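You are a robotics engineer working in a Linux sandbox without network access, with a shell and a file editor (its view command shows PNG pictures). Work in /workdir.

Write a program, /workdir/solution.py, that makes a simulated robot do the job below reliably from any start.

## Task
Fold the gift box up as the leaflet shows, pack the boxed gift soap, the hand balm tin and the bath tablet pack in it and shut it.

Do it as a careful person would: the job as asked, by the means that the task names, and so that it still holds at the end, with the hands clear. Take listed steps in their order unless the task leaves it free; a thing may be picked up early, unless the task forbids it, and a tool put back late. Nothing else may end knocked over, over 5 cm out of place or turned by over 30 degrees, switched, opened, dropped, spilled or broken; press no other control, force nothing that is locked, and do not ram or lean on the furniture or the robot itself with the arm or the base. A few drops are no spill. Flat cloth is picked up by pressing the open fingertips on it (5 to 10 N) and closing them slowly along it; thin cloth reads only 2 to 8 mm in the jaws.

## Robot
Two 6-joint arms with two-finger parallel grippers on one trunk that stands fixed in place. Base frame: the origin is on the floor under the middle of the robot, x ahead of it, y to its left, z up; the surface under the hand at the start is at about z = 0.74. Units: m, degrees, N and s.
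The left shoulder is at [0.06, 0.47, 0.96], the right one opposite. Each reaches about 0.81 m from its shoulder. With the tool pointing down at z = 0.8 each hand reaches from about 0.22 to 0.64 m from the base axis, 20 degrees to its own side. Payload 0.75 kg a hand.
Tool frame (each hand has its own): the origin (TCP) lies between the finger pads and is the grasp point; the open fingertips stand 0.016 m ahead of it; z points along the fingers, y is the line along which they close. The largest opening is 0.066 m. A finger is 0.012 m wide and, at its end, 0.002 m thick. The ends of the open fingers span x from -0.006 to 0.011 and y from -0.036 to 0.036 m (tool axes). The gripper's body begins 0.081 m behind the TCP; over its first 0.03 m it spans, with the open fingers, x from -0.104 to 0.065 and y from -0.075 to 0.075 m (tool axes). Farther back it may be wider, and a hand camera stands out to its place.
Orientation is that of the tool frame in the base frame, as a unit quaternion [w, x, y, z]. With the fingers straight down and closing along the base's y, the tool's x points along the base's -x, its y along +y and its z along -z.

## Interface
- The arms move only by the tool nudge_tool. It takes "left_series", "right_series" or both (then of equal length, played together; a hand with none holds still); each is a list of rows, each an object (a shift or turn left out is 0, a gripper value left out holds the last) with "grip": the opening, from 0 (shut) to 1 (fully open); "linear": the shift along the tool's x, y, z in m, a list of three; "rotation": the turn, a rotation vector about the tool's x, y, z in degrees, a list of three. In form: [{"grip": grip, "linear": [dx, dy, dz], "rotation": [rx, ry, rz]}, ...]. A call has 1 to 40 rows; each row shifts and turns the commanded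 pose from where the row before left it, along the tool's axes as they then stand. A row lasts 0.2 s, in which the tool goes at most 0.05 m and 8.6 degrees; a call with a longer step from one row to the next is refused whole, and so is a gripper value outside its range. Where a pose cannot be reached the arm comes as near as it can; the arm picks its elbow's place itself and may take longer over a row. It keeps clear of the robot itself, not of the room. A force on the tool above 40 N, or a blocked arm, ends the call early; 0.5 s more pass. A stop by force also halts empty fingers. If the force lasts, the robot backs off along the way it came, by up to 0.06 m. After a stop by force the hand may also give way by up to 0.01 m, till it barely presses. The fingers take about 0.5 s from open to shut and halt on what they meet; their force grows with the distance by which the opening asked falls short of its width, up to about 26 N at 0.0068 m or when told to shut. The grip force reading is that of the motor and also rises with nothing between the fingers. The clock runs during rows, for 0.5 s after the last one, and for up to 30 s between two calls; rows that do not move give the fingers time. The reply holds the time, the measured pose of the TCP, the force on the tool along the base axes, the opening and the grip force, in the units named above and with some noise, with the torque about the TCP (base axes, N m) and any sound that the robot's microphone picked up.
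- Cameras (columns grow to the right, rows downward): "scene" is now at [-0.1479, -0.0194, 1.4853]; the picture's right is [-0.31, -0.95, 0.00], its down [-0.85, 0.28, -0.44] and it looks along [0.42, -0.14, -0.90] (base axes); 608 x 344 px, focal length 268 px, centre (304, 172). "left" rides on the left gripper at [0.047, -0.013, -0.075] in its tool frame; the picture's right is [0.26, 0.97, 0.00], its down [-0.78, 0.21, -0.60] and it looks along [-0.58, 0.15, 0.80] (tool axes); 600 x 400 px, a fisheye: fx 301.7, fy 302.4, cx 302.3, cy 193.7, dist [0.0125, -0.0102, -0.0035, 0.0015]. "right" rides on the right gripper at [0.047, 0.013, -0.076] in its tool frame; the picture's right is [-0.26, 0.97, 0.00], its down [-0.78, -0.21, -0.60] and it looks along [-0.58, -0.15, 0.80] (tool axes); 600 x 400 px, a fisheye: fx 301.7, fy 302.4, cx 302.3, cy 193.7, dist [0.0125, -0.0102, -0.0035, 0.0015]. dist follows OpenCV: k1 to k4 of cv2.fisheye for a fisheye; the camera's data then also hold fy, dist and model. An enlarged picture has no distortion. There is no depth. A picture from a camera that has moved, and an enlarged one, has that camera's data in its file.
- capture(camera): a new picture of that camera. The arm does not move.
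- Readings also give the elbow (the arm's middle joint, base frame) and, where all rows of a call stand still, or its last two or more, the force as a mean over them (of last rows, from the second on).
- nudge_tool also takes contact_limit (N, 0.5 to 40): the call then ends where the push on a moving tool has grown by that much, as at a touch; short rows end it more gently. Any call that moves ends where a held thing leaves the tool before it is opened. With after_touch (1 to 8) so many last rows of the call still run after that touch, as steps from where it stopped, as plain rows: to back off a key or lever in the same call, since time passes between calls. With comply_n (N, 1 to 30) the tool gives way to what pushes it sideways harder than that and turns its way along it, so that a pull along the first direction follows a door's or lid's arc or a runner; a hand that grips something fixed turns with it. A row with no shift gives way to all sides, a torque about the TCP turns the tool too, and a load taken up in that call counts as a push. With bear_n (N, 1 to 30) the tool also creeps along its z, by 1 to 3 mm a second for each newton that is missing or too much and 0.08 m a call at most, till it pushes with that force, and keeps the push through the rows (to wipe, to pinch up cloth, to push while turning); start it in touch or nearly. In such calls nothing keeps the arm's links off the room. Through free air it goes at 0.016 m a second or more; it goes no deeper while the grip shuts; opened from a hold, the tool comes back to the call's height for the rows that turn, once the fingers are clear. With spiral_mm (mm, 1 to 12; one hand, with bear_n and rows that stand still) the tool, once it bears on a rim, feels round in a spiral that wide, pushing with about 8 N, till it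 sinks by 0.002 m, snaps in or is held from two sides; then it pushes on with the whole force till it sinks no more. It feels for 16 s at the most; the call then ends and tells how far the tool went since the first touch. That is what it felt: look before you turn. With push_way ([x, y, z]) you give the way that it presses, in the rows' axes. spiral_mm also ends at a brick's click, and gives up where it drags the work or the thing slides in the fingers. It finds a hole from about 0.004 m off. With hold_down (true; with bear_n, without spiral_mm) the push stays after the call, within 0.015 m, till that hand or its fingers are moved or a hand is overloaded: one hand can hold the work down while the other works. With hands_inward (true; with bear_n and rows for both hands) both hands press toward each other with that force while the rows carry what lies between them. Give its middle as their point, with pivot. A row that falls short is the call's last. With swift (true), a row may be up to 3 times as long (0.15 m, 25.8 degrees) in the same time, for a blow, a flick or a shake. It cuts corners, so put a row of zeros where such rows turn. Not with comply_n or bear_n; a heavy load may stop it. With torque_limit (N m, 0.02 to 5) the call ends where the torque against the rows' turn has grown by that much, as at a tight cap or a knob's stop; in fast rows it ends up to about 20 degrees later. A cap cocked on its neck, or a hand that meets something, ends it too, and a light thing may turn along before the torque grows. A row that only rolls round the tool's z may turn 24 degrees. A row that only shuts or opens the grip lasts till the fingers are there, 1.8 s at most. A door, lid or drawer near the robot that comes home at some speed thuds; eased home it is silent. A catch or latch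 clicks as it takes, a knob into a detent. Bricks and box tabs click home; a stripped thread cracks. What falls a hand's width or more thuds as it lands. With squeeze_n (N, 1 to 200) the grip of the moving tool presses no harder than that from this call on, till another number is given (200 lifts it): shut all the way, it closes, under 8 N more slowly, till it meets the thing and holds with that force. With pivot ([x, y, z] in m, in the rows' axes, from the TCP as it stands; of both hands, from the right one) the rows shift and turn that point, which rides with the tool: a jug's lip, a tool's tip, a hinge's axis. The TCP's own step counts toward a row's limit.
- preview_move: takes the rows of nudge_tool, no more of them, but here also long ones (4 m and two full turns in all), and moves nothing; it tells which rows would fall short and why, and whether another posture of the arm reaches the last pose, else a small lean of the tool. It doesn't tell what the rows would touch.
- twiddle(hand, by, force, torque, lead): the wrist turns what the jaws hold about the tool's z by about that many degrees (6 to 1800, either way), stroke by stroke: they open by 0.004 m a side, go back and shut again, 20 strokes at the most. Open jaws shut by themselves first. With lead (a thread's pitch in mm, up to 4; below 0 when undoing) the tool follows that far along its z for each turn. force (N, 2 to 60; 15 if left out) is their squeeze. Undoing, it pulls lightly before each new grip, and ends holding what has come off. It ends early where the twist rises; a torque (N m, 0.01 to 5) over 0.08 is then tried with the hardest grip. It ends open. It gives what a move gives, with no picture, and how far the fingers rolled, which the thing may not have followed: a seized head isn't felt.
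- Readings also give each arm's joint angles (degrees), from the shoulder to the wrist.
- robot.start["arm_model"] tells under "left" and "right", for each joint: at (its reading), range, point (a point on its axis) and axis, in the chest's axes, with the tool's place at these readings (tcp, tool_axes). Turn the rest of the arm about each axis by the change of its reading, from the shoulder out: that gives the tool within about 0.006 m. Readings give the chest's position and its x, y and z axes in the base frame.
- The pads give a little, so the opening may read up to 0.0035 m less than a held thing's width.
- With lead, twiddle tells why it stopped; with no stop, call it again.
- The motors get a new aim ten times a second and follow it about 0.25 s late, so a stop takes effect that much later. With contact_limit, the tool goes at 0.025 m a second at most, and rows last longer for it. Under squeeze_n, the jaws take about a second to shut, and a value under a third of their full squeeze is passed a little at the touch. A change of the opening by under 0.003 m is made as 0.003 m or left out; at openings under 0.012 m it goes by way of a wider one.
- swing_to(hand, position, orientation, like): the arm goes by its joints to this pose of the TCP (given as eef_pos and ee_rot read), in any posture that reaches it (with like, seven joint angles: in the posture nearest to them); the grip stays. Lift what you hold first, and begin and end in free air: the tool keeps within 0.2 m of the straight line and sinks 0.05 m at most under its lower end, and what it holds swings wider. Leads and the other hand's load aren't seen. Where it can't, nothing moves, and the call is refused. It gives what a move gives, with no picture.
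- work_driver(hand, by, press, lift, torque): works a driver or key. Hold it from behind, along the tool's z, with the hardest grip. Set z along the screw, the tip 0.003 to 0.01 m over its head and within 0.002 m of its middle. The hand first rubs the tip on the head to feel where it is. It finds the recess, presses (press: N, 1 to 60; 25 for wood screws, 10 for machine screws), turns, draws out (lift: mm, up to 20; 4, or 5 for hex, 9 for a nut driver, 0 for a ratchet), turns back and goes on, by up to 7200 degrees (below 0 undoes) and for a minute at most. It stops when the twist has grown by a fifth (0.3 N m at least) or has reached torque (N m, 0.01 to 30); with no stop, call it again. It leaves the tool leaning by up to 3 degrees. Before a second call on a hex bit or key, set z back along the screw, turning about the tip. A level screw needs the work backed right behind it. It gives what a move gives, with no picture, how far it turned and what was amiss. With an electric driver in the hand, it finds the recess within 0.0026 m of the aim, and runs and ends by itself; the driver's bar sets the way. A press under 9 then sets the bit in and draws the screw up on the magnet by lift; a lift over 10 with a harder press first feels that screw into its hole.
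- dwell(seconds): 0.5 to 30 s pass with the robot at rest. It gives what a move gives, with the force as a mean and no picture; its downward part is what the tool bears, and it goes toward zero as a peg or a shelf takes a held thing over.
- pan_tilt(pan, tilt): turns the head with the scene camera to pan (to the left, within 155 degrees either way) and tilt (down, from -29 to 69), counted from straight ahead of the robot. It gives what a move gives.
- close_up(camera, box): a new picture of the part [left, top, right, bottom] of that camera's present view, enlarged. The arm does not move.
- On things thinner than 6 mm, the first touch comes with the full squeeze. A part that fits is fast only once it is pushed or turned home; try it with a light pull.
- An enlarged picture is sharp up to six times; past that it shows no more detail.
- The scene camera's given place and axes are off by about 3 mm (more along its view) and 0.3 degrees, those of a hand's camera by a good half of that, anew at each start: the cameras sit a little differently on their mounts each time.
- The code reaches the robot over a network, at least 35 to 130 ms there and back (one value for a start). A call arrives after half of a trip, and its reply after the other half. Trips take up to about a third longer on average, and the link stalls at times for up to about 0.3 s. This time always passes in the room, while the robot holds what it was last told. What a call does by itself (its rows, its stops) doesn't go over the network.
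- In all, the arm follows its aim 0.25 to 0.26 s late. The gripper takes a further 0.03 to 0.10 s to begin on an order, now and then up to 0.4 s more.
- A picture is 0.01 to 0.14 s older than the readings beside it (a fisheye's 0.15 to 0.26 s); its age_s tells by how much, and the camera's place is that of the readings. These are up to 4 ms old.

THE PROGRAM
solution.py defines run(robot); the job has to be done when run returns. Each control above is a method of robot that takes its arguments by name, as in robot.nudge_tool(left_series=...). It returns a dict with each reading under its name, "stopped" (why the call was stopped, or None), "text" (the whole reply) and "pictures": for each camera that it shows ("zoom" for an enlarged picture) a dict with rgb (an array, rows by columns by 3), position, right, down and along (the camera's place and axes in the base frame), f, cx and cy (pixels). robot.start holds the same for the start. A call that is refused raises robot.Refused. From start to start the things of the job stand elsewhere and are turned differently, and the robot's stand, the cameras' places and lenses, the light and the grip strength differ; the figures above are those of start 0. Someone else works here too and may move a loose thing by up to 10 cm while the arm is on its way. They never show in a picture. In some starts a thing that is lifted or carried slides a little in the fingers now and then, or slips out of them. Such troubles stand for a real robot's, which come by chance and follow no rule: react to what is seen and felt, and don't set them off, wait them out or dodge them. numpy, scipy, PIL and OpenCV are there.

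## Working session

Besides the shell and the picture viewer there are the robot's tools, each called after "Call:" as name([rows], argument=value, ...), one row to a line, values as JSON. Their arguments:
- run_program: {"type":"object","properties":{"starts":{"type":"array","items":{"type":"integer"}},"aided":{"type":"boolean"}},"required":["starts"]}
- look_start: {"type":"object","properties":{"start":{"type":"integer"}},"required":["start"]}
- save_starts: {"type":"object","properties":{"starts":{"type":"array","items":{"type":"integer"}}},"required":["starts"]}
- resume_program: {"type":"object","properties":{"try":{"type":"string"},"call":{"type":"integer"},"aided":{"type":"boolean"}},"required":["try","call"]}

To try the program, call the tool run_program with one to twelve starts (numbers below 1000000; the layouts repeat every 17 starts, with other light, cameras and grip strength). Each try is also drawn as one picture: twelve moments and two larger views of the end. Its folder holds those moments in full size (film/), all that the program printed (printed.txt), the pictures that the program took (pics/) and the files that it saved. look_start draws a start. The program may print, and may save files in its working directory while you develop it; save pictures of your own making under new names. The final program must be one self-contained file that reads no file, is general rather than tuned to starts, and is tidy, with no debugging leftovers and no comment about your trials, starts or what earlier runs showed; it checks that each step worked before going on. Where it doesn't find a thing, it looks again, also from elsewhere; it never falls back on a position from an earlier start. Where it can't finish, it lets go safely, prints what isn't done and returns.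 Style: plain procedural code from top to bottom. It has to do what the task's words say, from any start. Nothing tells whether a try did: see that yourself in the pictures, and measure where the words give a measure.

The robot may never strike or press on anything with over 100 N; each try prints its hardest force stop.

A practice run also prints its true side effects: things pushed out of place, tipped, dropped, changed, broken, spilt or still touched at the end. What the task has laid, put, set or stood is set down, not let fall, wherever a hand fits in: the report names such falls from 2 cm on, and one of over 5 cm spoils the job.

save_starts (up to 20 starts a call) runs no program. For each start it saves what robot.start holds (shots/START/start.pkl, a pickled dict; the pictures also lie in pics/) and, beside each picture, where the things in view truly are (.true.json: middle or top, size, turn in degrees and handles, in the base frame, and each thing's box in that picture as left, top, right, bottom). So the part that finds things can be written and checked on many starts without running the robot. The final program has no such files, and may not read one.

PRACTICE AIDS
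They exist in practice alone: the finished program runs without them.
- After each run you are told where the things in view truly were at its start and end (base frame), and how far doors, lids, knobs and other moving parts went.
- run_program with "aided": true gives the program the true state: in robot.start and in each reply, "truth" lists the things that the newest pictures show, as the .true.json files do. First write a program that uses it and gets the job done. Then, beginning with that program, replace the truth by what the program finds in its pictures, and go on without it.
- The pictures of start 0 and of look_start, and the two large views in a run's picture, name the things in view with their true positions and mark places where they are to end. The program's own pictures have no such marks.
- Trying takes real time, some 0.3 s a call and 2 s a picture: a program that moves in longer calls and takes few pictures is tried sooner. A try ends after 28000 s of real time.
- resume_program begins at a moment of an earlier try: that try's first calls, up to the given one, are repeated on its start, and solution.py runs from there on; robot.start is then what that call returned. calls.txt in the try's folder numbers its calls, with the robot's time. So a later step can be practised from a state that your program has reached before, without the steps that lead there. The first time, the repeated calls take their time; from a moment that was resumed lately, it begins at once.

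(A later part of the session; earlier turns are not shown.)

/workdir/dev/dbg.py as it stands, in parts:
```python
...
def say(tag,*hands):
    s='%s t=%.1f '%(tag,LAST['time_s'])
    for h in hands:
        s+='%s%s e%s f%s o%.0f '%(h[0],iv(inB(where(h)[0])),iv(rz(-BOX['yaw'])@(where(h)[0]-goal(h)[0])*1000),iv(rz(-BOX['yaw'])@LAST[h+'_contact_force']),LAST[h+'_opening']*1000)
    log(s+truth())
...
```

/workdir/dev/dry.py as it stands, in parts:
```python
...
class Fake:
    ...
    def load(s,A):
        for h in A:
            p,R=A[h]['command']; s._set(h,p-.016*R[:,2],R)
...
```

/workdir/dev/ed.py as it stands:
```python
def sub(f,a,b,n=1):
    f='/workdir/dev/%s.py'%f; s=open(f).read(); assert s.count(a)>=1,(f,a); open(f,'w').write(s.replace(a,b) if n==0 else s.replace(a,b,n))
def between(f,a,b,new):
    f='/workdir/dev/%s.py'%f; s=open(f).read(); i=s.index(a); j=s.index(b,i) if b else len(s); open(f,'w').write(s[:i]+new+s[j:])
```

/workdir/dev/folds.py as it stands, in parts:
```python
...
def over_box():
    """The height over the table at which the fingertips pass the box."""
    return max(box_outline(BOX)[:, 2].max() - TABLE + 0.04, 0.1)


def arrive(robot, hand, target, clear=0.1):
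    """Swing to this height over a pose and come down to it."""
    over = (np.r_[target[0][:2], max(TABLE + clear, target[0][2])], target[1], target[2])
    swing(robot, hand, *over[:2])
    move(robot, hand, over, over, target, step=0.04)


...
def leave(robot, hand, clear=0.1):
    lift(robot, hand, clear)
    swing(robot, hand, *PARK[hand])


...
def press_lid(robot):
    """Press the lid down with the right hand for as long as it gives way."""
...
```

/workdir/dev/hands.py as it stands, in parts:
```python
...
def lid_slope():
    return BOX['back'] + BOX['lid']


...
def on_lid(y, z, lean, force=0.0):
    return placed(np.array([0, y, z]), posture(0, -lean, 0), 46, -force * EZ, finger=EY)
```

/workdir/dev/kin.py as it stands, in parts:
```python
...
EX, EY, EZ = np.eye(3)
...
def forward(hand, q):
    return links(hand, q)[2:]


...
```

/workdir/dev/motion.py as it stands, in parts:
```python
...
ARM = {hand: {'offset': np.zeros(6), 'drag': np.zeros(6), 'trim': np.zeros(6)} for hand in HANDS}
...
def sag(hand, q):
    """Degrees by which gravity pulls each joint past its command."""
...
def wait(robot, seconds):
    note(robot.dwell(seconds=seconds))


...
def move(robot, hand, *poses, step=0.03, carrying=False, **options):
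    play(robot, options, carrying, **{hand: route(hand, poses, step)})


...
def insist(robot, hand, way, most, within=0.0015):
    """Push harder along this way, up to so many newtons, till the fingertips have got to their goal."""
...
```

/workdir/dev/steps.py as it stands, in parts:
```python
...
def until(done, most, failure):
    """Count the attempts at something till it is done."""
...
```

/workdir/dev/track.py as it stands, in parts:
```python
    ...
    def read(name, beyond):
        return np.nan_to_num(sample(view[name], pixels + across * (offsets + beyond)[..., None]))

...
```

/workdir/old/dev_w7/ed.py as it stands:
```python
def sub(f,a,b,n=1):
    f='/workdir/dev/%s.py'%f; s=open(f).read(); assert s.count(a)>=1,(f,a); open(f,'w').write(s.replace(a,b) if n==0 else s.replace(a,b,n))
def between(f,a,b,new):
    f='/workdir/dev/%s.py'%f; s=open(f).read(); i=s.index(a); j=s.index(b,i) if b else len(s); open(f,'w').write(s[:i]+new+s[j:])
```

```bash
cd /workdir && cat > tmp/stops.py <<'E'
import pickle,glob,re,numpy as np,sys
np.set_printoptions(precision=2,suppress=True,linewidth=200)
exec(''.join(open('dev/%s.py'%p).read() for p in ('kin','motion')))
R={0:[],1:[]}
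for d in sorted(glob.glob('runs/070_*')+glob.glob('runs/064_*')):
    L=open(d+'/out.txt').read().split('\n')
    f=open(d+'/states.pkl','rb'); S=[]
    while f.peek(1): S.append(pickle.load(f))
    calls=[l.split() for l in open(d+'/calls.txt') if l[0].isdigit()]
    for i,l in enumerate(L):
        if l.startswith('crimped') or l.startswith('entered'):
            h='left' if l[0]=='c' else 'right'
            stop='left the tool' in L[i-1]
            t=float(re.search(r't=(\S+)',l)[1])
            sw=[k for k,c in enumerate(calls) if float(c[1])>t and c[3]=='swing_to'][0 if h=='left' else 1]
            tb=float(calls[sw-1][1])
            A=min(S,key=lambda s:abs(s[0]-tb))[1]['ARM'][h]
            res=A['q']-A['aim']
            A0=min(S,key=lambda s:abs(s[0]-t))[1]['ARM'][h]
            if h=='left': R[stop].append(np.r_[res,sag(h,A0['q'])])
            else: print(d[5:],l[:7],stop,res,sag(h,A0['q']))
for k in R: print(k,len(R[k]),np.mean(R[k],0),np.std(R[k],0)[:6])
E
python3 tmp/stops.py
```

```text
064_start34 entered False [ 0.13  0.07  0.07  0.09 -0.18 -0.06] [ 0.    0.93  0.55 -0.17 -0.06  0.  ]
064_start35 entered False [-0.    0.11 -0.03  0.07  0.05  0.02] [ 0.    0.93  0.55 -0.18 -0.07  0.  ]
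064_start36 entered False [ 0.11 -0.04 -0.26  0.03  0.37  0.06] [ 0.    0.93  0.55 -0.2  -0.08  0.  ]
064_start37 entered False [ 0.06  0.42 -0.15 -0.1  -0.2   0.21] [ 0.    0.92  0.54 -0.18 -0.09  0.  ]
064_start38 entered False [ 0.09  0.5   0.07 -0.12 -0.38 -0.01] [ 0.    0.92  0.55 -0.17 -0.07  0.  ]
064_start39 entered False [ 0.14  0.28 -0.42  0.06  0.31 -0.1 ] [ 0.    0.93  0.55 -0.19 -0.08  0.  ]
064_start40 entered False [ 0.25  0.24 -0.27  0.16  0.06  0.02] [ 0.    0.92  0.55 -0.19 -0.08  0.  ]
064_start41 entered False [ 0.05  0.12 -0.03 -0.17 -0.23  0.18] [ 0.    0.93  0.55 -0.19 -0.08  0.  ]
064_start42 entered False [ 0.31  0.26 -0.43 -0.02  0.11  0.28] [ 0.    0.93  0.55 -0.18 -0.09  0.  ]
064_start43 entered False [ 0.06 -0.35  0.53 -0.19 -0.26  0.18] [ 0.    0.91  0.55 -0.16 -0.08  0.  ]
064_start45 entered False [ 0.03  0.21 -0.18  0.25 -0.09 -0.24] [ 0.    0.93  0.55 -0.18 -0.07  0.  ]
070_start46 entered False [ 0.13  0.53 -0.6  -0.14  0.12  0.12] [ 0.    0.94  0.55 -0.18 -0.07  0.  ]
070_start47 entered False [ 0.14  0.32 -0.38  0.02  0.15  0.09] [ 0.    0.93  0.55 -0.18 -0.07  0.  ]
070_start48 entered False [ 0.13  0.13  0.09 -0.1  -0.31  0.06] [ 0.    0.92  0.54 -0.19 -0.09  0.  ]
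070_start49 entered False [ 0.09  0.34 -0.14  0.08 -0.14 -0.03] [ 0.    0.94  0.55 -0.19 -0.06  0.  ]
070_start50 entered False [ 0.14  0.64 -0.5   0.12  0.08 -0.15] [ 0.    0.93  0.54 -0.19 -0.07  0.  ]
070_start56 entered False [ 0.25  0.4  -0.83 -0.13  0.49  0.22] [ 0.    0.93  0.55 -0.19 -0.09  0.  ]
070_start59 entered True [ 0.23 -0.55 -0.48 -0.08  0.12  0.16] [ 0.    0.92  0.55 -0.18 -0.09  0.  ]
070_start61 entered False [ 0.18  0.21  0.11 -0.   -0.23 -0.4 ] [ 0.    0.93  0.55 -0.19 -0.06  0.  ]
0 16 [-0.09 -0.07 -0.25  0.27  0.01  0.05  0.    0.82  0.51 -0.38 -0.22  0.  ] [0.24 0.34 0.23 0.23 0.25 0.22]
1 29 [-0.14 -0.72 -0.3   0.56  0.21 -0.14  0.    0.87  0.52 -0.39 -0.22  0.  ] [0.21 0.22 0.28 0.2  0.24 0.34]
```

```bash
cd /workdir && dev/lg 063 21 'packing the gifts' | cut -c1-220 | head -50; grep -n "def take_stock" -A6 dev/motion.py; grep -n "def press_lid" -A10 dev/folds.py; grep -n "def shut_lid" -A18 dev/steps.py
```

```text
==== packing the gifts 989.5
plan -5 -> 20 at [320. -20.  -8.] 998 P=77
OBS 1011 @(395,20,-9) 292 0.94  moved(0,0,0) | err(1,0,0) 
towed 1018 r(3,-79,29) e(-1,-1,-1) f(-2,-1,-4) o9 box=323,-23,2 y-8
OBS 1023 @(323,-21,-8) 312 0.95  moved(3,-1,0) | err(0,0,-1) 
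pressed 16 1033 r(-30,-77,54) e(0,-2,-2) f(0,2,18) o20 T=89 I=90
OBS 1038 @(322,-22,-9) 310 0.95  moved(0,-1,0) | err(0,-1,-1) 
pack soap 19 (180, -10, 180) 1038 
SIGHT soap 0.86 (-2,-1) dyaw 0
gripped 1051 r(4,-230,4) e(-2,-2,-1) f(0,0,0) o48 
  !! stopped in row 3 (right hand): the held thing left the tool; the commanded pose is now the measured one
down 1053 r(7,-229,85) e(0,0,0) f(2,1,0) o30 
OBS 1057 @(322,-21,-8) 309 0.95  moved(0,0,0) | err(0,0,-1) 
pack soap 19 (180, -10, 180) 1057 
SIGHT soap 0.86 (-1,-1) dyaw 0
gripped 1071 r(4,-229,5) e(0,0,-1) f(1,1,1) o48 
OBS 1072 @(322,-21,-9) 310 0.95  moved(0,0,0) | err(0,-1,-1) 
down 1082 r(22,23,8) e(-1,1,0) f(0,2,5) o48 
OBS 1087 @(322,-21,-8) 310 0.95  moved(0,0,0) | err(0,0,-1) 
pack tin 21 (0, -5, 0) 1087 
SIGHT tin 0.88 (-2,-3) dyaw 0
gripped 1100 r(256,-273,2) e(-3,-2,-5) f(-2,-1,3) o46 
OBS 1101 @(322,-21,-9) 313 0.95  moved(0,0,0) | err(0,0,-1) 
down 1109 r(-37,26,10) e(0,1,2) f(1,2,2) o46 
OBS 1114 @(322,-21,-9) 310 0.95  moved(0,0,0) | err(0,0,-1) 
pack tablets 22 (0, 0, 0) 1114 
SIGHT tablets 0.67 (-1,-3) dyaw 1
gripped 1128 r(141,-230,3) e(-1,-3,-3) f(1,3,3) o35 
OBS 1129 @(322,-21,-9) 311 0.95  moved(0,0,0) | err(0,0,-1) 
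down 1137 r(-18,-28,10) e(0,0,2) f(-3,-4,9) o35 
OBS 1142 @(322,-21,-9) 303 0.95  moved(0,0,0) | err(0,0,-1) 
==== shutting the lid 1142.2
OBS 1149 @(322,-21,-9) 299 0.95  moved(0,0,0) | err(0,0,-1) 
pushed 1161 l(1,-16,141) e(1,1,1) f(-7,11,0) o50 r(-1,-82,53) e(-1,-2,-2) f(-4,-9,14) o50 D=50
OBS 1169 @(323,-20,-8) 141 0.94 B:90 D:62 rb:90 lb:90 moved(1,1,0) | err(1,0,-1) 
blocked 1180 l(0,86,42) e(0,1,0) f(-6,4,2) o50 r(4,-55,110) e(0,0,0) f(-1,1,4) o39 P=79 D=62
entered 1184 l(2,84,42) e(2,-2,1) f(-4,5,3) o50 r(4,-60,66) e(0,0,-1) f(0,-2,-4) o23 box=323,-23,1 y-8 P=114 D=81
pressed 1187 l(2,83,42) e(2,-3,1) f(-2,3,1) o50 r(4,-79,63) e(-1,-1,0) f(-3,-7,2) o46 box=322,-26,1 y-8 P=94 D=85
pressed 1188 l(2,83,42) e(2,-3,1) f(-3,3,2) o50 r(3,-79,53) e(-1,0,-2) f(2,1,4) o46 P=90 D=90
pressed 1189 l(2,83,42) e(2,-3,1) f(-3,3,1) o50 r(2,-82,48) e(-2,-3,-6) f(2,2,3) o46 P=88 D=92
OBS 1200 @(323,-22,-9) 245 0.86 D:88 P:88 moved(0,-2,0) | err(2,2,-1) 
PRINT The gift box is folded, packed and shut.
==== end 1200.2
71:def take_stock(hand):
72-    """After a stop the hand's command is the pose that it reads."""
73-    arm = ARM[hand]
74-    arm.update(command=forward(hand, arm['q']), aim=arm['q'], drag=np.zeros(6), trim=np.zeros(6),
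75-               goal=pose(*where(hand), arm['goal'][2] if 'goal' in arm else 1.0))
76-
77-
343:def press_lid(robot):
344-    """Press the lid down with the right hand for as long as it gives way."""
345-    for z, force in ((66, 2.5), (57, 3), (56, 7)):
346-        if where('right')[0][2] > goal('right')[0][2] + 0.009:
347-            break
348-        move(robot, 'right', on_lid(-55, z, 5, force), step=0.005)
349-        say('pressed', 'left', 'right')
350-    wait(robot, 3)
351-
352-
353-def tuck_flap(robot):
193:def shut_lid(robot):
194-    for attempt in until(lambda: lid_slope() > 175, 4, 'the lid does not shut'):
195-        if lid_slope() > 130:
196-            arrive(robot, 'right', on_lid(-55, 74, 5), over_box())
197-            press_lid(robot)
198-            leave(robot, 'right')
199-        else:
200-            if attempt:
201-                fold_wings(robot)
202-                fold_flap(robot)
203-            place_for_packing(robot)
204-            push_lid_over(robot)
205-            observe(robot, dict(BACKED, lid=59, flap=BOX['flap']))
206-            tuck_flap(robot)
207-        observe(robot, SHUT, *AJAR)
208-
209-
210-def look_again(robot):
211-    """Find the box and the gifts as an interrupted move has left them."""
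```

```bash
cd /workdir && python3 - <<'E'
exec(open('dev/ed.py').read())
sub('motion','''    """After a stop the hand's command is the pose that it reads."""
    arm = ARM[hand]
    arm.update(command=forward(hand, arm['q']), aim=arm['q'], drag=np.zeros(6), trim=np.zeros(6),
''','''    """A stop makes the pose that the hand has its command, from which it then sags a little."""
    arm, q = ARM[hand], ARM[hand]['q']
    arm.update(command=forward(hand, q - 0.6 * sag(hand, q)), aim=q, drag=np.zeros(6), trim=np.zeros(6),
''')
sub('folds','''        say('pressed', 'left', 'right')
    wait(robot, 3)
''','''        say('pressed', 'left', 'right')
    else:
        move(robot, 'right', on_lid(-55, 51, 5, 4))
        insist(robot, 'right', -EZ, 12, 0.002)
        say('home', 'right')
    wait(robot, 3)
''')
sub('steps','''    for attempt in until(lambda: lid_slope() > 175, 4, 'the lid does not shut'):
        if lid_slope() > 130:
            arrive(robot, 'right', on_lid(-55, 74, 5), over_box())
            press_lid(robot)
            leave(robot, 'right')
''','''    presses = 0
    for attempt in until(lambda: lid_slope() > 177 - presses / 2, 5, 'the lid does not shut'):
        if lid_slope() > 130:
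            arrive(robot, 'right', on_lid(-55, 74, 5), over_box())
            press_lid(robot)
            leave(robot, 'right')
            presses += 1
''')
E
./mk x_full steps=9: run=070_start59 t=953.3
```

```text
The gift box is folded, packed and shut.
  NEAR before end {'swing right card': '-15(0,-45,133)'}
dry ok: calls 30 drags None time 50 cpu 0
resume 070_start59 call [('548', 's')] 953.3
```

```bash
cd /workdir && python3 - <<'E'
exec(open('dev/ed.py').read())
sub('folds',"((66, 2.5), (57, 3), (56, 7))","((66, 2.5), (57, 3), (51, 4))")
sub('folds',"        move(robot, 'right', on_lid(-55, 51, 5, 4))\n","")
E
./mk x_full steps=9: run=070_start59 t=953.3
```

```text
The gift box is folded, packed and shut.
  NEAR before end {'swing right card': '-15(0,-45,133)'}
dry ok: calls 29 drags None time 49 cpu 1
resume 070_start59 call [('548', 's')] 953.3
```

Call:
resume_program(try="070_start59", call=548, aided=true)

```text
start 59: the program ran to its end; ended at 1010 s after 31 calls; force stops 0; side effects: none; picture: runs/071_start59/film.png
truly, at the start (base frame, m): gift box middle [0.41, 0.122, 0.741], turned -14.0 degrees; boxed gift soap middle [0.356, -0.182, 0.751], turned -155.0 degrees; gift box inside top [0.41, 0.124, 0.743], turned -14.0 degrees; hand balm tin middle [0.338, -0.267, 0.75], turned -72.0 degrees; bath tablet pack middle [0.533, -0.153, 0.75], turned -1.0 degrees; gift box left side middle [0.3, 0.149, 0.741], turned to -0.0 degrees (shut 90.0, open 0.0); gift box left front ear middle [0.275, 0.044, 0.741], turned to -0.0 degrees (shut 90.0, open 0.0); gift box front wall middle [0.384, 0.017, 0.741], turned to -0.0 degrees (shut 90.0, open 0.0); gift box wall top middle [0.377, -0.012, 0.741], turned to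 -0.0 degrees (shut 90.0, open 0.0); gift box inner wall middle [0.37, -0.041, 0.741], turned to -0.0 degrees (shut 90.0, open 0.0); gift box left back ear middle [0.325, 0.253, 0.741], turned to 0.0 degrees (shut 90.0, open 0.0); gift box back wall middle [0.435, 0.227, 0.741], turned to -0.0 degrees (shut 90.0, open 0.0); gift box right side middle [0.52, 0.096, 0.741], turned to -0.0 degrees (shut 90.0, open 0.0); gift box right front ear middle [0.494, -0.009, 0.741], turned to -0.0 degrees (shut 90.0, open 0.0); gift box right back ear middle [0.545, 0.2, 0.741], turned to 0.0 degrees (shut 90.0, open 0.0); gift box left lid wing middle [0.361, 0.355, 0.741], turned to 0.0 degrees (shut 90.0, open 0.0)
truly, at the end (base frame, m): gift box middle [0.325, -0.023, 0.741], turned -9.0 degrees; boxed gift soap middle [0.354, -0.006, 0.754], turned -9.0 degrees; gift box inside top [0.325, -0.021, 0.743], turned -9.0 degrees; hand balm tin middle [0.287, 0.01, 0.753], turned 175.0 degrees; bath tablet pack middle [0.299, -0.046, 0.753], turned -8.0 degrees; gift box wall top middle [0.313, -0.101, 0.795], turned to 88.7 degrees (shut 90.0, open 0.0); gift box front wall middle [0.312, -0.104, 0.768], turned to 89.5 degrees (shut 90.0, open 0.0); gift box right front ear middle [0.369, -0.109, 0.768], turned to 89.6 degrees (shut 90.0, open 0.0); gift box inner wall middle [0.313, -0.097, 0.769], turned to 90.5 degrees (shut 90.0, open 0.0); gift box lid flap middle [0.314, -0.093, 0.766], turned to 86.1 degrees (shut 90.0, open 0.0); gift box left front ear middle [0.256, -0.092, 0.768], turned to 89.6 degrees (shut 90.0, open 0.0)
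truly, parts that move: gift box left side turns from 90 (shut) to 0 (open) degrees: -0 at the start, -0 to 153.3 on the way, 89.6 at the end; gift box left front ear turns from 90 (shut) to 0 (open) degrees: -0 at the start, -53.6 to 149.8 on the way, 89.6 at the end; gift box front wall turns from 90 (shut) to 0 (open) degrees: -0 at the start, -0 to 90.5 on the way, 89.5 at the end; gift box wall top turns from 90 (shut) to 0 (open) degrees: -0 at the start, -0 to 96.5 on the way, 88.7 at the end; gift box inner wall turns from 90 (shut) to 0 (open) degrees: -0 at the start, -0 to 109.5 on the way, 90.5 at the end; gift box left back ear turns from 90 (shut) to 0 (open) degrees: 0 at the start, -53.6 to 145 on the way, 89.5 at the end; gift box back wall turns from 90 (shut) to 0 (open) degrees: -0 at the start, -1 to 90.5 on the way, 88.9 at the end; gift box right side turns from 90 (shut) to 0 (open) degrees: -0 at the start, -0 to 157.4 on the way, 89.9 at the end
```

```bash
cd /workdir && dev/lg 071 59 | cut -c1-200; python3 - <<'E'
import pickle,glob,numpy as np
for r in sorted(glob.glob('/workdir/runs/07[01]_*')+glob.glob('/workdir/runs/06[3-9]_*')):
    fs=sorted(glob.glob(r+'/obs_*_box.pkl'))
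    if not fs: continue
    d=pickle.load(open(fs[-1],'rb'))
    T={t['name']:t for t in d['truth'] or []}
    if 'gift box lid flap' in T and T['gift box lid flap']['now']>80: print(r[14:],T['gift box lid flap']['pivot'][2],T['gift box lid flap']['now'],round(d['fit']['lid'],1),end=' | ')
E
```

```text
==== shutting the lid 953.3
OBS 958 @(324,-20,-8) 314 0.95  moved(0,0,0) | err(0,0,0) 
pushed 970 l(2,-16,140) e(2,1,0) f(-5,9,0) o50 r(2,-80,56) e(2,-1,1) f(-3,-9,16) o50 box=325,-17,1 y-8 D=49
OBS 978 @(325,-20,-9) 162 0.95 B:90 D:62 rb:90 lb:90 moved(0,0,0) | err(0,-1,-1) 
blocked 989 l(0,86,41) e(0,0,0) f(-6,7,2) o50 r(4,-55,107) e(-1,0,-2) f(1,0,3) o39 P=82 D=63
entered 994 l(1,84,42) e(1,-2,0) f(-5,6,3) o50 r(4,-59,66) e(0,1,-1) f(0,-1,-3) o24 box=325,-19,1 y-8 P=116 D=82
pressed 997 l(1,83,41) e(1,-2,0) f(-4,4,2) o50 r(3,-78,62) e(-1,1,-2) f(-3,-5,2) o46 box=325,-23,1 y-9 P=94 D=86
pressed 998 l(1,83,41) e(1,-2,0) f(-5,4,2) o50 r(3,-79,51) e(-2,-1,-4) f(-1,0,2) o46 P=89 D=91
pressed 999 l(1,83,41) e(1,-2,0) f(-5,5,2) o50 r(3,-79,48) e(-2,0,-1) f(1,1,7) o46 B=89 P=87 D=93
home 999 r(3,-79,48) e(-2,0,-1) f(1,1,7) o46 
OBS 1009 @(324,-24,-10) 240 0.85 D:87 P:76 moved(-1,-5,-1) | err(0,1,-1) P?76/86 
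PRINT The gift box is folded, packed and shut.
==== end 1009.8
063_start21 0.796 87.7 87.8 | 063_start29 0.788 88.1 87.4 | 063_start31 0.796 88.0 87.6 | 064_start34 0.788 87.3 87.6 | 064_start35 0.795 87.6 87.7 | 064_start36 0.795 87.5 87.7 | 064_start37 0.796 87.8 87.7 | 064_start38 0.796 87.7 88.0 | 064_start39 0.796 87.8 88.0 | 064_start40 0.788 87.7 87.6 | 064_start41 0.795 87.6 87.8 | 064_start42 0.797 88.3 87.8 | 064_start43 0.796 87.8 87.8 | 064_start45 0.798 88.3 87.5 | 066_start44 0.802 89.6 87.6 | 067_start44 0.795 87.4 87.7 | 069_start44 0.793 86.8 88.2 | 070_start46 0.796 87.9 87.7 | 070_start47 0.796 87.9 87.8 | 070_start48 0.796 87.9 87.3 | 070_start49 0.797 88.2 87.4 | 070_start50 0.797 88.1 87.5 | 070_start56 0.797 88.0 87.4 | 070_start59 0.807 90.6 86.2 | 070_start61 0.796 87.7 87.7 | 071_start59 0.788 86.1 87.5 | 
```

```bash
cd /workdir && ./final && grep -nE "truth|pickle|open\(|say\(|DEBUG|import" solution.py; md5sum solution.py; cp solution.py old/final_a.py
```

```text
unused: [] twice: []
undefined: {'trouble'}
1971 lines; long: []
7:import re
8:from contextlib import suppress
10:import cv2
11:import numpy as np
12:from scipy.spatial.transform import Rotation
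44190cdfb4f701826e2b95422901b683  solution.py
```

Call:
run_program(starts=[102,103,104,105,106,107,108,109,110,111,112,113])

```text
start 102: the program ran to its end; ended at 938 s after 545 calls; force stops 0; side effects: none; picture: runs/072_start102/film.png
truly, at the start (base frame, m): gift box middle [0.376, 0.085, 0.741], turned 24.0 degrees; boxed gift soap middle [0.491, -0.199, 0.751], turned -79.0 degrees; gift box inside top [0.376, 0.086, 0.743], turned 24.0 degrees; hand balm tin middle [0.28, -0.199, 0.75], turned 32.0 degrees; bath tablet pack middle [0.378, -0.204, 0.75], turned 92.0 degrees; gift box left side middle [0.273, 0.038, 0.741], turned to -0.0 degrees (shut 90.0, open 0.0); gift box left back ear middle [0.229, 0.137, 0.741], turned to 0.0 degrees (shut 90.0, open 0.0); gift box back wall middle [0.332, 0.183, 0.741], turned to -0.0 degrees (shut 90.0, open 0.0); gift box left front ear middle [0.317, -0.06, 0.741], turned to -0.0 degrees (shut 90.0, open 0.0); gift box front wall middle [0.421, -0.014, 0.741], turned to -0.0 degrees (shut 90.0, open 0.0); gift box wall top middle [0.433, -0.041, 0.741], turned to -0.0 degrees (shut 90.0, open 0.0); gift box left lid wing middle [0.195, 0.239, 0.741], turned to 0.0 degrees (shut 90.0, open 0.0); gift box lid middle [0.29, 0.277, 0.741], turned to 0.0 degrees (shut 90.0, open 0.0); gift box right side middle [0.48, 0.131, 0.741], turned to -0.0 degrees (shut 90.0, open 0.0); gift box inner wall middle [0.445, -0.068, 0.741], turned to -0.0 degrees (shut 90.0, open 0.0); gift box right back ear middle [0.435, 0.229, 0.741], turned to 0.0 degrees (shut 90.0, open 0.0)
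truly, at the end (base frame, m): gift box middle [0.331, -0.027, 0.741], turned -9.0 degrees; boxed gift soap middle [0.361, -0.008, 0.754], turned -10.0 degrees; gift box inside top [0.331, -0.025, 0.743], turned -9.0 degrees; bath tablet pack middle [0.306, -0.055, 0.753], turned -10.0 degrees; gift box wall top middle [0.319, -0.104, 0.795], turned to 89.7 degrees (shut 90.0, open 0.0); gift box front wall middle [0.319, -0.108, 0.768], turned to 89.5 degrees (shut 90.0, open 0.0); gift box right front ear middle [0.376, -0.113, 0.768], turned to 89.6 degrees (shut 90.0, open 0.0); gift box inner wall middle [0.32, -0.101, 0.768], turned to 89.5 degrees (shut 90.0, open 0.0); gift box lid flap middle [0.32, -0.097, 0.766], turned to 87.3 degrees (shut 90.0, open 0.0); gift box left front ear middle [0.263, -0.096, 0.768], turned to 89.6 degrees (shut 90.0, open 0.0)
truly, parts that move: gift box left side turns from 90 (shut) to 0 (open) degrees: -0 at the start, -0 to 153.7 on the way, 89.5 at the end; gift box left back ear turns from 90 (shut) to 0 (open) degrees: 0 at the start, -54.9 to 144.9 on the way, 89.6 at the end; gift box back wall turns from 90 (shut) to 0 (open) degrees: -0 at the start, -1.3 to 90.5 on the way, 89.8 at the end; gift box left front ear turns from 90 (shut) to 0 (open) degrees: -0 at the start, -55 to 147.7 on the way, 89.6 at the end; gift box front wall turns from 90 (shut) to 0 (open) degrees: -0 at the start, -0 to 90.5 on the way, 89.5 at the end; gift box wall top turns from 90 (shut) to 0 (open) degrees: -0 at the start, -0 to 96.8 on the way, 89.7 at the end; gift box left lid wing turns from 90 (shut) to 0 (open) degrees: 0 at the start, 0 to 163.4 on the way, 95.9 at the end; gift box lid turns from 90 (shut) to 0 (open) degrees: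 0 at the start, -5.6 to 92.8 on the way, 92.8 at the end
The gift box is folded, packed and shut.

start 103: the program ran to its end; ended at 965 s after 563 calls; force stops 0; side effects: none; picture: runs/072_start103/film.png
truly, at the start (base frame, m): gift box middle [0.466, 0.253, 0.741], turned -2.0 degrees; boxed gift soap middle [0.305, 0.032, 0.751], turned -40.0 degrees; gift box inside top [0.466, 0.255, 0.743], turned -2.0 degrees; hand balm tin middle [0.484, -0.071, 0.75], turned 73.0 degrees; bath tablet pack middle [0.529, -0.213, 0.75], turned -110.0 degrees; gift box left side middle [0.353, 0.257, 0.741], turned to -0.0 degrees (shut 90.0, open 0.0); gift box left front ear middle [0.35, 0.149, 0.741], turned to -0.0 degrees (shut 90.0, open 0.0); gift box front wall middle [0.463, 0.145, 0.741], turned to -0.0 degrees (shut 90.0, open 0.0); gift box wall top middle [0.462, 0.115, 0.741], turned to -0.0 degrees (shut 90.0, open 0.0); gift box left back ear middle [0.356, 0.364, 0.741], turned to 0.0 degrees (shut 90.0, open 0.0); gift box inner wall middle [0.461, 0.085, 0.741], turned to -0.0 degrees (shut 90.0, open 0.0); gift box back wall middle [0.469, 0.361, 0.741], turned to -0.0 degrees (shut 90.0, open 0.0); gift box right side middle [0.579, 0.249, 0.741], turned to -0.0 degrees (shut 90.0, open 0.0); gift box right front ear middle [0.576, 0.142, 0.741], turned to -0.0 degrees (shut 90.0, open 0.0); gift box left lid wing middle [0.37, 0.471, 0.741], turned to 0.0 degrees (shut 90.0, open 0.0); gift box right back ear middle [0.582, 0.357, 0.741], turned to 0.0 degrees (shut 90.0, open 0.0)
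truly, at the end (base frame, m): gift box middle [0.324, -0.027, 0.741], turned -9.0 degrees; gift box inside top [0.324, -0.025, 0.743], turned -9.0 degrees; hand balm tin middle [0.29, 0.004, 0.753], turned 63.0 degrees; bath tablet pack middle [0.3, -0.052, 0.753], turned 170.0 degrees; gift box wall top middle [0.312, -0.105, 0.795], turned to 89.1 degrees (shut 90.0, open 0.0); gift box front wall middle [0.312, -0.108, 0.768], turned to 89.5 degrees (shut 90.0, open 0.0); gift box right front ear middle [0.369, -0.113, 0.768], turned to 89.6 degrees (shut 90.0, open 0.0); gift box inner wall middle [0.313, -0.101, 0.768], turned to 90.1 degrees (shut 90.0, open 0.0); gift box lid flap middle [0.313, -0.096, 0.773], turned to 87.7 degrees (shut 90.0, open 0.0); gift box left front ear middle [0.256, -0.096, 0.768], turned to 89.6 degrees (shut 90.0, open 0.0)
truly, parts that move: gift box left side turns from 90 (shut) to 0 (open) degrees: -0 at the start, -0 to 154.2 on the way, 89.8 at the end; gift box left front ear turns from 90 (shut) to 0 (open) degrees: -0 at the start, -56.9 to 147.7 on the way, 89.6 at the end; gift box front wall turns from 90 (shut) to 0 (open) degrees: -0 at the start, -0 to 90.5 on the way, 89.5 at the end; gift box wall top turns from 90 (shut) to 0 (open) degrees: -0 at the start, -0 to 96.9 on the way, 89.1 at the end; gift box left back ear turns from 90 (shut) to 0 (open) degrees: 0 at the start, -56.8 to 146.4 on the way, 89.6 at the end; gift box inner wall turns from 90 (shut) to 0 (open) degrees: -0 at the start, -0 to 109.9 on the way, 90.1 at the end; gift box back wall turns from 90 (shut) to 0 (open) degrees: -0 at the start, -1.2 to 90.4 on the way, 89.9 at the end; gift box right side turns from 90 (shut) to 0 (open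) degrees: -0 at the start, -0 to 157.5 on the way, 90 at the end
The gift box is folded, packed and shut.

start 104: the program ran to its end; ended at 950 s after 530 calls; force stops 0; side effects: none; picture: runs/072_start104/film.png
truly, at the start (base frame, m): gift box middle [0.354, 0.102, 0.741], turned 14.0 degrees; boxed gift soap middle [0.263, -0.189, 0.751], turned 111.0 degrees; gift box inside top [0.353, 0.104, 0.743], turned 14.0 degrees; hand balm tin middle [0.387, -0.298, 0.75], turned 64.0 degrees; bath tablet pack middle [0.572, -0.225, 0.75], turned 180.0 degrees; gift box left side middle [0.244, 0.074, 0.741], turned to -0.0 degrees (shut 90.0, open 0.0); gift box left front ear middle [0.271, -0.03, 0.741], turned to -0.0 degrees (shut 90.0, open 0.0); gift box left back ear middle [0.218, 0.178, 0.741], turned to 0.0 degrees (shut 90.0, open 0.0); gift box front wall middle [0.381, -0.003, 0.741], turned to -0.0 degrees (shut 90.0, open 0.0); gift box back wall middle [0.327, 0.207, 0.741], turned to -0.0 degrees (shut 90.0, open 0.0); gift box wall top middle [0.388, -0.032, 0.741], turned to -0.0 degrees (shut 90.0, open 0.0); gift box inner wall middle [0.395, -0.06, 0.741], turned to -0.0 degrees (shut 90.0, open 0.0); gift box right side middle [0.463, 0.13, 0.741], turned to -0.0 degrees (shut 90.0, open 0.0); gift box right front ear middle [0.49, 0.026, 0.741], turned to -0.0 degrees (shut 90.0, open 0.0); gift box right back ear middle [0.437, 0.234, 0.741], turned to 0.0 degrees (shut 90.0, open 0.0); gift box left lid wing middle [0.201, 0.285, 0.741], turned to 0.0 degrees (shut 90.0, open 0.0)
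truly, at the end (base frame, m): gift box middle [0.332, -0.025, 0.741], turned -8.0 degrees; boxed gift soap middle [0.358, -0.006, 0.754], turned 172.0 degrees; gift box inside top [0.332, -0.023, 0.743], turned -8.0 degrees; bath tablet pack middle [0.308, -0.052, 0.753], turned 171.0 degrees; gift box wall top middle [0.321, -0.103, 0.795], turned to 89.9 degrees (shut 90.0, open 0.0); gift box front wall middle [0.32, -0.106, 0.768], turned to 89.5 degrees (shut 90.0, open 0.0); gift box right front ear middle [0.377, -0.111, 0.768], turned to 89.6 degrees (shut 90.0, open 0.0); gift box inner wall middle [0.321, -0.099, 0.768], turned to 89.4 degrees (shut 90.0, open 0.0); gift box lid flap middle [0.322, -0.094, 0.77], turned to 86.4 degrees (shut 90.0, open 0.0)
truly, parts that move: gift box left side turns from 90 (shut) to 0 (open) degrees: -0 at the start, -0 to 156.1 on the way, 89.8 at the end; gift box left front ear turns from 90 (shut) to 0 (open) degrees: -0 at the start, -63 to 149 on the way, 89.6 at the end; gift box left back ear turns from 90 (shut) to 0 (open) degrees: 0 at the start, -63 to 146 on the way, 89.6 at the end; gift box front wall turns from 90 (shut) to 0 (open) degrees: -0 at the start, -0 to 90.5 on the way, 89.5 at the end; gift box back wall turns from 90 (shut) to 0 (open) degrees: -0 at the start, -0.9 to 90.5 on the way, 89.1 at the end; gift box wall top turns from 90 (shut) to 0 (open) degrees: -0 at the start, -0 to 96.9 on the way, 89.9 at the end; gift box inner wall turns from 90 (shut) to 0 (open) degrees: -0 at the start, -0 to 109.7 on the way, 89.4 at the end; gift box right side turns from 90 (shut) to 0 (open) degrees: -0 at the start, -0 to 157.8 on the way, 89.9 at the end
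The gift box is folded, packed and shut.

start 105: the program ran to its end; ended at 981 s after 562 calls; force stops 0; side effects: none; picture: runs/072_start105/film.png
truly, at the start (base frame, m): gift box middle [0.389, 0.151, 0.741], turned -1.0 degrees; boxed gift soap middle [0.328, -0.149, 0.751], turned -31.0 degrees; gift box inside top [0.389, 0.153, 0.743], turned -1.0 degrees; hand balm tin middle [0.611, -0.178, 0.75], turned 78.0 degrees; bath tablet pack middle [0.514, -0.096, 0.75], turned 101.0 degrees; gift box back wall middle [0.392, 0.259, 0.741], turned to -0.0 degrees (shut 90.0, open 0.0); gift box right back ear middle [0.505, 0.256, 0.741], turned to 0.0 degrees (shut 90.0, open 0.0); gift box lid middle [0.394, 0.362, 0.741], turned to 0.0 degrees (shut 90.0, open 0.0); gift box right side middle [0.503, 0.148, 0.741], turned to -0.0 degrees (shut 90.0, open 0.0); gift box left back ear middle [0.279, 0.261, 0.741], turned to 0.0 degrees (shut 90.0, open 0.0); gift box left side middle [0.276, 0.153, 0.741], turned to -0.0 degrees (shut 90.0, open 0.0); gift box right lid wing middle [0.497, 0.363, 0.741], turned to 0.0 degrees (shut 90.0, open 0.0); gift box left lid wing middle [0.292, 0.368, 0.741], turned to 0.0 degrees (shut 90.0, open 0.0); gift box front wall middle [0.387, 0.043, 0.741], turned to -0.0 degrees (shut 90.0, open 0.0); gift box inner wall middle [0.386, -0.017, 0.741], turned to -0.0 degrees (shut 90.0, open 0.0); gift box right front ear middle [0.5, 0.041, 0.741], turned to -0.0 degrees (shut 90.0, open 0.0)
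truly, at the end (base frame, m): gift box middle [0.338, -0.029, 0.741], turned -10.0 degrees; boxed gift soap middle [0.368, -0.011, 0.754], turned -11.0 degrees; gift box inside top [0.338, -0.027, 0.743], turned -10.0 degrees; hand balm tin middle [0.3, 0.001, 0.753], turned 39.0 degrees; bath tablet pack middle [0.312, -0.054, 0.753], turned -11.0 degrees; gift box wall top middle [0.325, -0.106, 0.795], turned to 89.2 degrees (shut 90.0, open 0.0); gift box front wall middle [0.324, -0.109, 0.768], turned to 89.5 degrees (shut 90.0, open 0.0); gift box right front ear middle [0.381, -0.116, 0.768], turned to 89.6 degrees (shut 90.0, open 0.0); gift box inner wall middle [0.325, -0.102, 0.768], turned to 90.1 degrees (shut 90.0, open 0.0); gift box lid flap middle [0.326, -0.098, 0.766], turned to 86.6 degrees (shut 90.0, open 0.0)
truly, parts that move: gift box back wall turns from 90 (shut) to 0 (open) degrees: -0 at the start, -1.1 to 90.4 on the way, 89.2 at the end; gift box right back ear turns from 90 (shut) to 0 (open) degrees: 0 at the start, -62.2 to 145.7 on the way, 89.6 at the end; gift box lid turns from 90 (shut) to 0 (open) degrees: 0 at the start, -9.7 to 93.4 on the way, 93.4 at the end; gift box right side turns from 90 (shut) to 0 (open) degrees: -0 at the start, -0 to 156.8 on the way, 89.7 at the end; gift box left back ear turns from 90 (shut) to 0 (open) degrees: 0 at the start, -50 to 144.1 on the way, 89.6 at the end; gift box left side turns from 90 (shut) to 0 (open) degrees: -0 at the start, -0 to 152.2 on the way, 89.6 at the end; gift box right lid wing turns from 90 (shut) to 0 (open) degrees: 0 at the start, 0 to 162.7 on the way, 95.6 at the end; gift box left lid wing turns from 90 (shut) to 0 (open) degrees: 0 at the start, 0 to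 163.7 on the way, 96.4 at the end
The gift box is folded, packed and shut.

start 106: the program ran to its end; ended at 1018 s after 597 calls; force stops 0; side effects: none; picture: runs/072_start106/film.png
truly, at the start (base frame, m): gift box middle [0.427, 0.158, 0.741], turned 24.0 degrees; boxed gift soap middle [0.305, -0.138, 0.751], turned 32.0 degrees; gift box inside top [0.426, 0.159, 0.743], turned 24.0 degrees; hand balm tin middle [0.549, -0.092, 0.75], turned -13.0 degrees; bath tablet pack middle [0.427, -0.269, 0.75], turned 9.0 degrees; gift box left side middle [0.324, 0.111, 0.741], turned to -0.0 degrees (shut 90.0, open 0.0); gift box front wall middle [0.471, 0.059, 0.741], turned to -0.0 degrees (shut 90.0, open 0.0); gift box left front ear middle [0.368, 0.013, 0.741], turned to -0.0 degrees (shut 90.0, open 0.0); gift box wall top middle [0.484, 0.032, 0.741], turned to -0.0 degrees (shut 90.0, open 0.0); gift box back wall middle [0.383, 0.256, 0.741], turned to -0.0 degrees (shut 90.0, open 0.0); gift box left back ear middle [0.28, 0.209, 0.741], turned to 0.0 degrees (shut 90.0, open 0.0); gift box right side middle [0.53, 0.204, 0.741], turned to -0.0 degrees (shut 90.0, open 0.0); gift box inner wall middle [0.496, 0.005, 0.741], turned to -0.0 degrees (shut 90.0, open 0.0); gift box right front ear middle [0.574, 0.106, 0.741], turned to -0.0 degrees (shut 90.0, open 0.0); gift box right back ear middle [0.486, 0.302, 0.741], turned to 0.0 degrees (shut 90.0, open 0.0); gift box lid middle [0.341, 0.35, 0.741], turned to 0.0 degrees (shut 90.0, open 0.0)
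truly, at the end (base frame, m): gift box middle [0.334, -0.028, 0.741], turned -9.0 degrees; boxed gift soap middle [0.365, -0.013, 0.754], turned 171.0 degrees; gift box inside top [0.335, -0.026, 0.743], turned -9.0 degrees; hand balm tin middle [0.3, 0.003, 0.753], turned -22.0 degrees; bath tablet pack middle [0.31, -0.053, 0.753], turned -10.0 degrees; gift box wall top middle [0.322, -0.106, 0.795], turned to 89.7 degrees (shut 90.0, open 0.0); gift box front wall middle [0.322, -0.109, 0.768], turned to 89.5 degrees (shut 90.0, open 0.0); gift box right front ear middle [0.379, -0.114, 0.768], turned to 89.6 degrees (shut 90.0, open 0.0); gift box inner wall middle [0.323, -0.102, 0.768], turned to 89.5 degrees (shut 90.0, open 0.0); gift box lid flap middle [0.323, -0.097, 0.77], turned to 86.5 degrees (shut 90.0, open 0.0); gift box left front ear middle [0.266, -0.097, 0.768], turned to 89.6 degrees (shut 90.0, open 0.0)
truly, parts that move: gift box left side turns from 90 (shut) to 0 (open) degrees: -0 at the start, -0 to 154.7 on the way, 89.8 at the end; gift box front wall turns from 90 (shut) to 0 (open) degrees: -0 at the start, -0 to 90.5 on the way, 89.5 at the end; gift box left front ear turns from 90 (shut) to 0 (open) degrees: -0 at the start, -58.4 to 149.2 on the way, 89.6 at the end; gift box wall top turns from 90 (shut) to 0 (open) degrees: -0 at the start, -0 to 97.1 on the way, 89.7 at the end; gift box back wall turns from 90 (shut) to 0 (open) degrees: -0 at the start, -0.9 to 90.5 on the way, 88.6 at the end; gift box left back ear turns from 90 (shut) to 0 (open) degrees: 0 at the start, -58.4 to 146 on the way, 89.5 at the end; gift box right side turns from 90 (shut) to 0 (open) degrees: -0 at the start, -0 to 156.8 on the way, 90.1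 at the end; gift box inner wall turns from 90 (shut) to 0 (open) degrees: -0 at the start, -0.1 to 109.4 on the way, 89.5 at the end
The gift box is folded, packed and shut.

start 107: the program ran to its end; ended at 1123 s after 635 calls; force stops 0; side effects: none; picture: runs/072_start107/film.png
truly, at the start (base frame, m): gift box middle [0.288, 0.135, 0.741], turned 2.0 degrees; boxed gift soap middle [0.311, -0.141, 0.751], turned 177.0 degrees; gift box inside top [0.288, 0.137, 0.743], turned 2.0 degrees; hand balm tin middle [0.437, -0.065, 0.75], turned -41.0 degrees; bath tablet pack middle [0.535, -0.107, 0.75], turned -155.0 degrees; gift box right back ear middle [0.398, 0.246, 0.741], turned to 0.0 degrees (shut 90.0, open 0.0); gift box back wall middle [0.285, 0.243, 0.741], turned to -0.0 degrees (shut 90.0, open 0.0); gift box right side middle [0.401, 0.139, 0.741], turned to -0.0 degrees (shut 90.0, open 0.0); gift box right lid wing middle [0.384, 0.353, 0.741], turned to 0.0 degrees (shut 90.0, open 0.0); gift box inner wall middle [0.293, -0.032, 0.741], turned to -0.0 degrees (shut 90.0, open 0.0); gift box lid middle [0.282, 0.346, 0.741], turned to 0.0 degrees (shut 90.0, open 0.0); gift box wall top middle [0.292, -0.003, 0.741], turned to -0.0 degrees (shut 90.0, open 0.0); leaflet middle [0.634, 0.259, 0.873], turned -73.0 degrees; gift box front wall middle [0.291, 0.027, 0.741], turned to -0.0 degrees (shut 90.0, open 0.0); gift box left back ear middle [0.172, 0.239, 0.741], turned to 0.0 degrees (shut 90.0, open 0.0); gift box right front ear middle [0.404, 0.031, 0.741], turned to -0.0 degrees (shut 90.0, open 0.0)
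truly, at the end (base frame, m): gift box middle [0.336, -0.031, 0.741], turned -10.0 degrees; gift box inside top [0.337, -0.029, 0.743], turned -10.0 degrees; hand balm tin middle [0.299, 0.001, 0.753], turned -127.0 degrees; bath tablet pack middle [0.308, -0.053, 0.753], turned 170.0 degrees; gift box wall top middle [0.323, -0.108, 0.795], turned to 90.0 degrees (shut 90.0, open 0.0); gift box front wall middle [0.323, -0.111, 0.768], turned to 89.5 degrees (shut 90.0, open 0.0); leaflet middle [0.638, 0.26, 0.873], turned -74.0 degrees; gift box right front ear middle [0.38, -0.118, 0.768], turned to 89.6 degrees (shut 90.0, open 0.0); gift box inner wall middle [0.324, -0.104, 0.768], turned to 89.2 degrees (shut 90.0, open 0.0); gift box left front ear middle [0.267, -0.099, 0.768], turned to 89.6 degrees (shut 90.0, open 0.0); gift box lid flap middle [0.325, -0.101, 0.766], turned to 87.5 degrees (shut 90.0, open 0.0)
truly, parts that move: gift box right back ear turns from 90 (shut) to 0 (open) degrees: 0 at the start, -51.1 to 146.5 on the way, 89.6 at the end; gift box back wall turns from 90 (shut) to 0 (open) degrees: -0 at the start, -0.8 to 90.4 on the way, 89.9 at the end; gift box right side turns from 90 (shut) to 0 (open) degrees: -0 at the start, -0 to 152.7 on the way, 89.8 at the end; gift box right lid wing turns from 90 (shut) to 0 (open) degrees: 0 at the start, 0 to 164 on the way, 90.8 at the end; gift box inner wall turns from 90 (shut) to 0 (open) degrees: -0 at the start, -0 to 109.3 on the way, 89.2 at the end; gift box lid turns from 90 (shut) to 0 (open) degrees: 0 at the start, -8.7 to 92.7 on the way, 92.6 at the end; gift box wall top turns from 90 (shut) to 0 (open) degrees: -0 at the start, -0 to 96.7 on the way, 90 at the end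; gift box front wall turns from 90 (shut) to 0 (open) degrees: -0 at the start, -0 to 90.5 on the way, 89.5 at the end
The gift box is folded, packed and shut.

start 108: the program ran to its end; ended at 1025 s after 582 calls; force stops 0; side effects: none; picture: runs/072_start108/film.png
truly, at the start (base frame, m): gift box middle [0.37, 0.148, 0.741], turned -17.0 degrees; boxed gift soap middle [0.508, -0.176, 0.751], turned 136.0 degrees; gift box inside top [0.371, 0.15, 0.743], turned -17.0 degrees; hand balm tin middle [0.544, 0.026, 0.75], turned 80.0 degrees; bath tablet pack middle [0.398, -0.21, 0.75], turned 55.0 degrees; gift box inner wall middle [0.321, -0.012, 0.741], turned to -0.0 degrees (shut 90.0, open 0.0); gift box wall top middle [0.33, 0.016, 0.741], turned to -0.0 degrees (shut 90.0, open 0.0); gift box left side middle [0.262, 0.181, 0.741], turned to -0.0 degrees (shut 90.0, open 0.0); gift box front wall middle [0.339, 0.045, 0.741], turned to -0.0 degrees (shut 90.0, open 0.0); gift box left front ear middle [0.231, 0.078, 0.741], turned to -0.0 degrees (shut 90.0, open 0.0); gift box right front ear middle [0.447, 0.012, 0.741], turned to -0.0 degrees (shut 90.0, open 0.0); gift box back wall middle [0.402, 0.252, 0.741], turned to -0.0 degrees (shut 90.0, open 0.0); gift box right side middle [0.479, 0.115, 0.741], turned to -0.0 degrees (shut 90.0, open 0.0); gift box left back ear middle [0.294, 0.284, 0.741], turned to 0.0 degrees (shut 90.0, open 0.0); gift box right back ear middle [0.51, 0.218, 0.741], turned to 0.0 degrees (shut 90.0, open 0.0); gift box lid middle [0.432, 0.35, 0.741], turned to 0.0 degrees (shut 90.0, open 0.0)
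truly, at the end (base frame, m): gift box middle [0.328, -0.023, 0.741], turned -9.0 degrees; boxed gift soap middle [0.357, -0.001, 0.754], turned 169.0 degrees; gift box inside top [0.329, -0.022, 0.743], turned -9.0 degrees; hand balm tin middle [0.288, 0.008, 0.753], turned -91.0 degrees; bath tablet pack middle [0.346, -0.06, 0.753], turned -9.0 degrees; gift box wall top middle [0.317, -0.101, 0.795], turned to 90.1 degrees (shut 90.0, open 0.0); gift box front wall middle [0.316, -0.104, 0.768], turned to 89.5 degrees (shut 90.0, open 0.0); gift box right front ear middle [0.373, -0.11, 0.768], turned to 89.6 degrees (shut 90.0, open 0.0); gift box inner wall middle [0.317, -0.097, 0.768], turned to 89.2 degrees (shut 90.0, open 0.0); gift box lid flap middle [0.318, -0.093, 0.772], turned to 87.2 degrees (shut 90.0, open 0.0)
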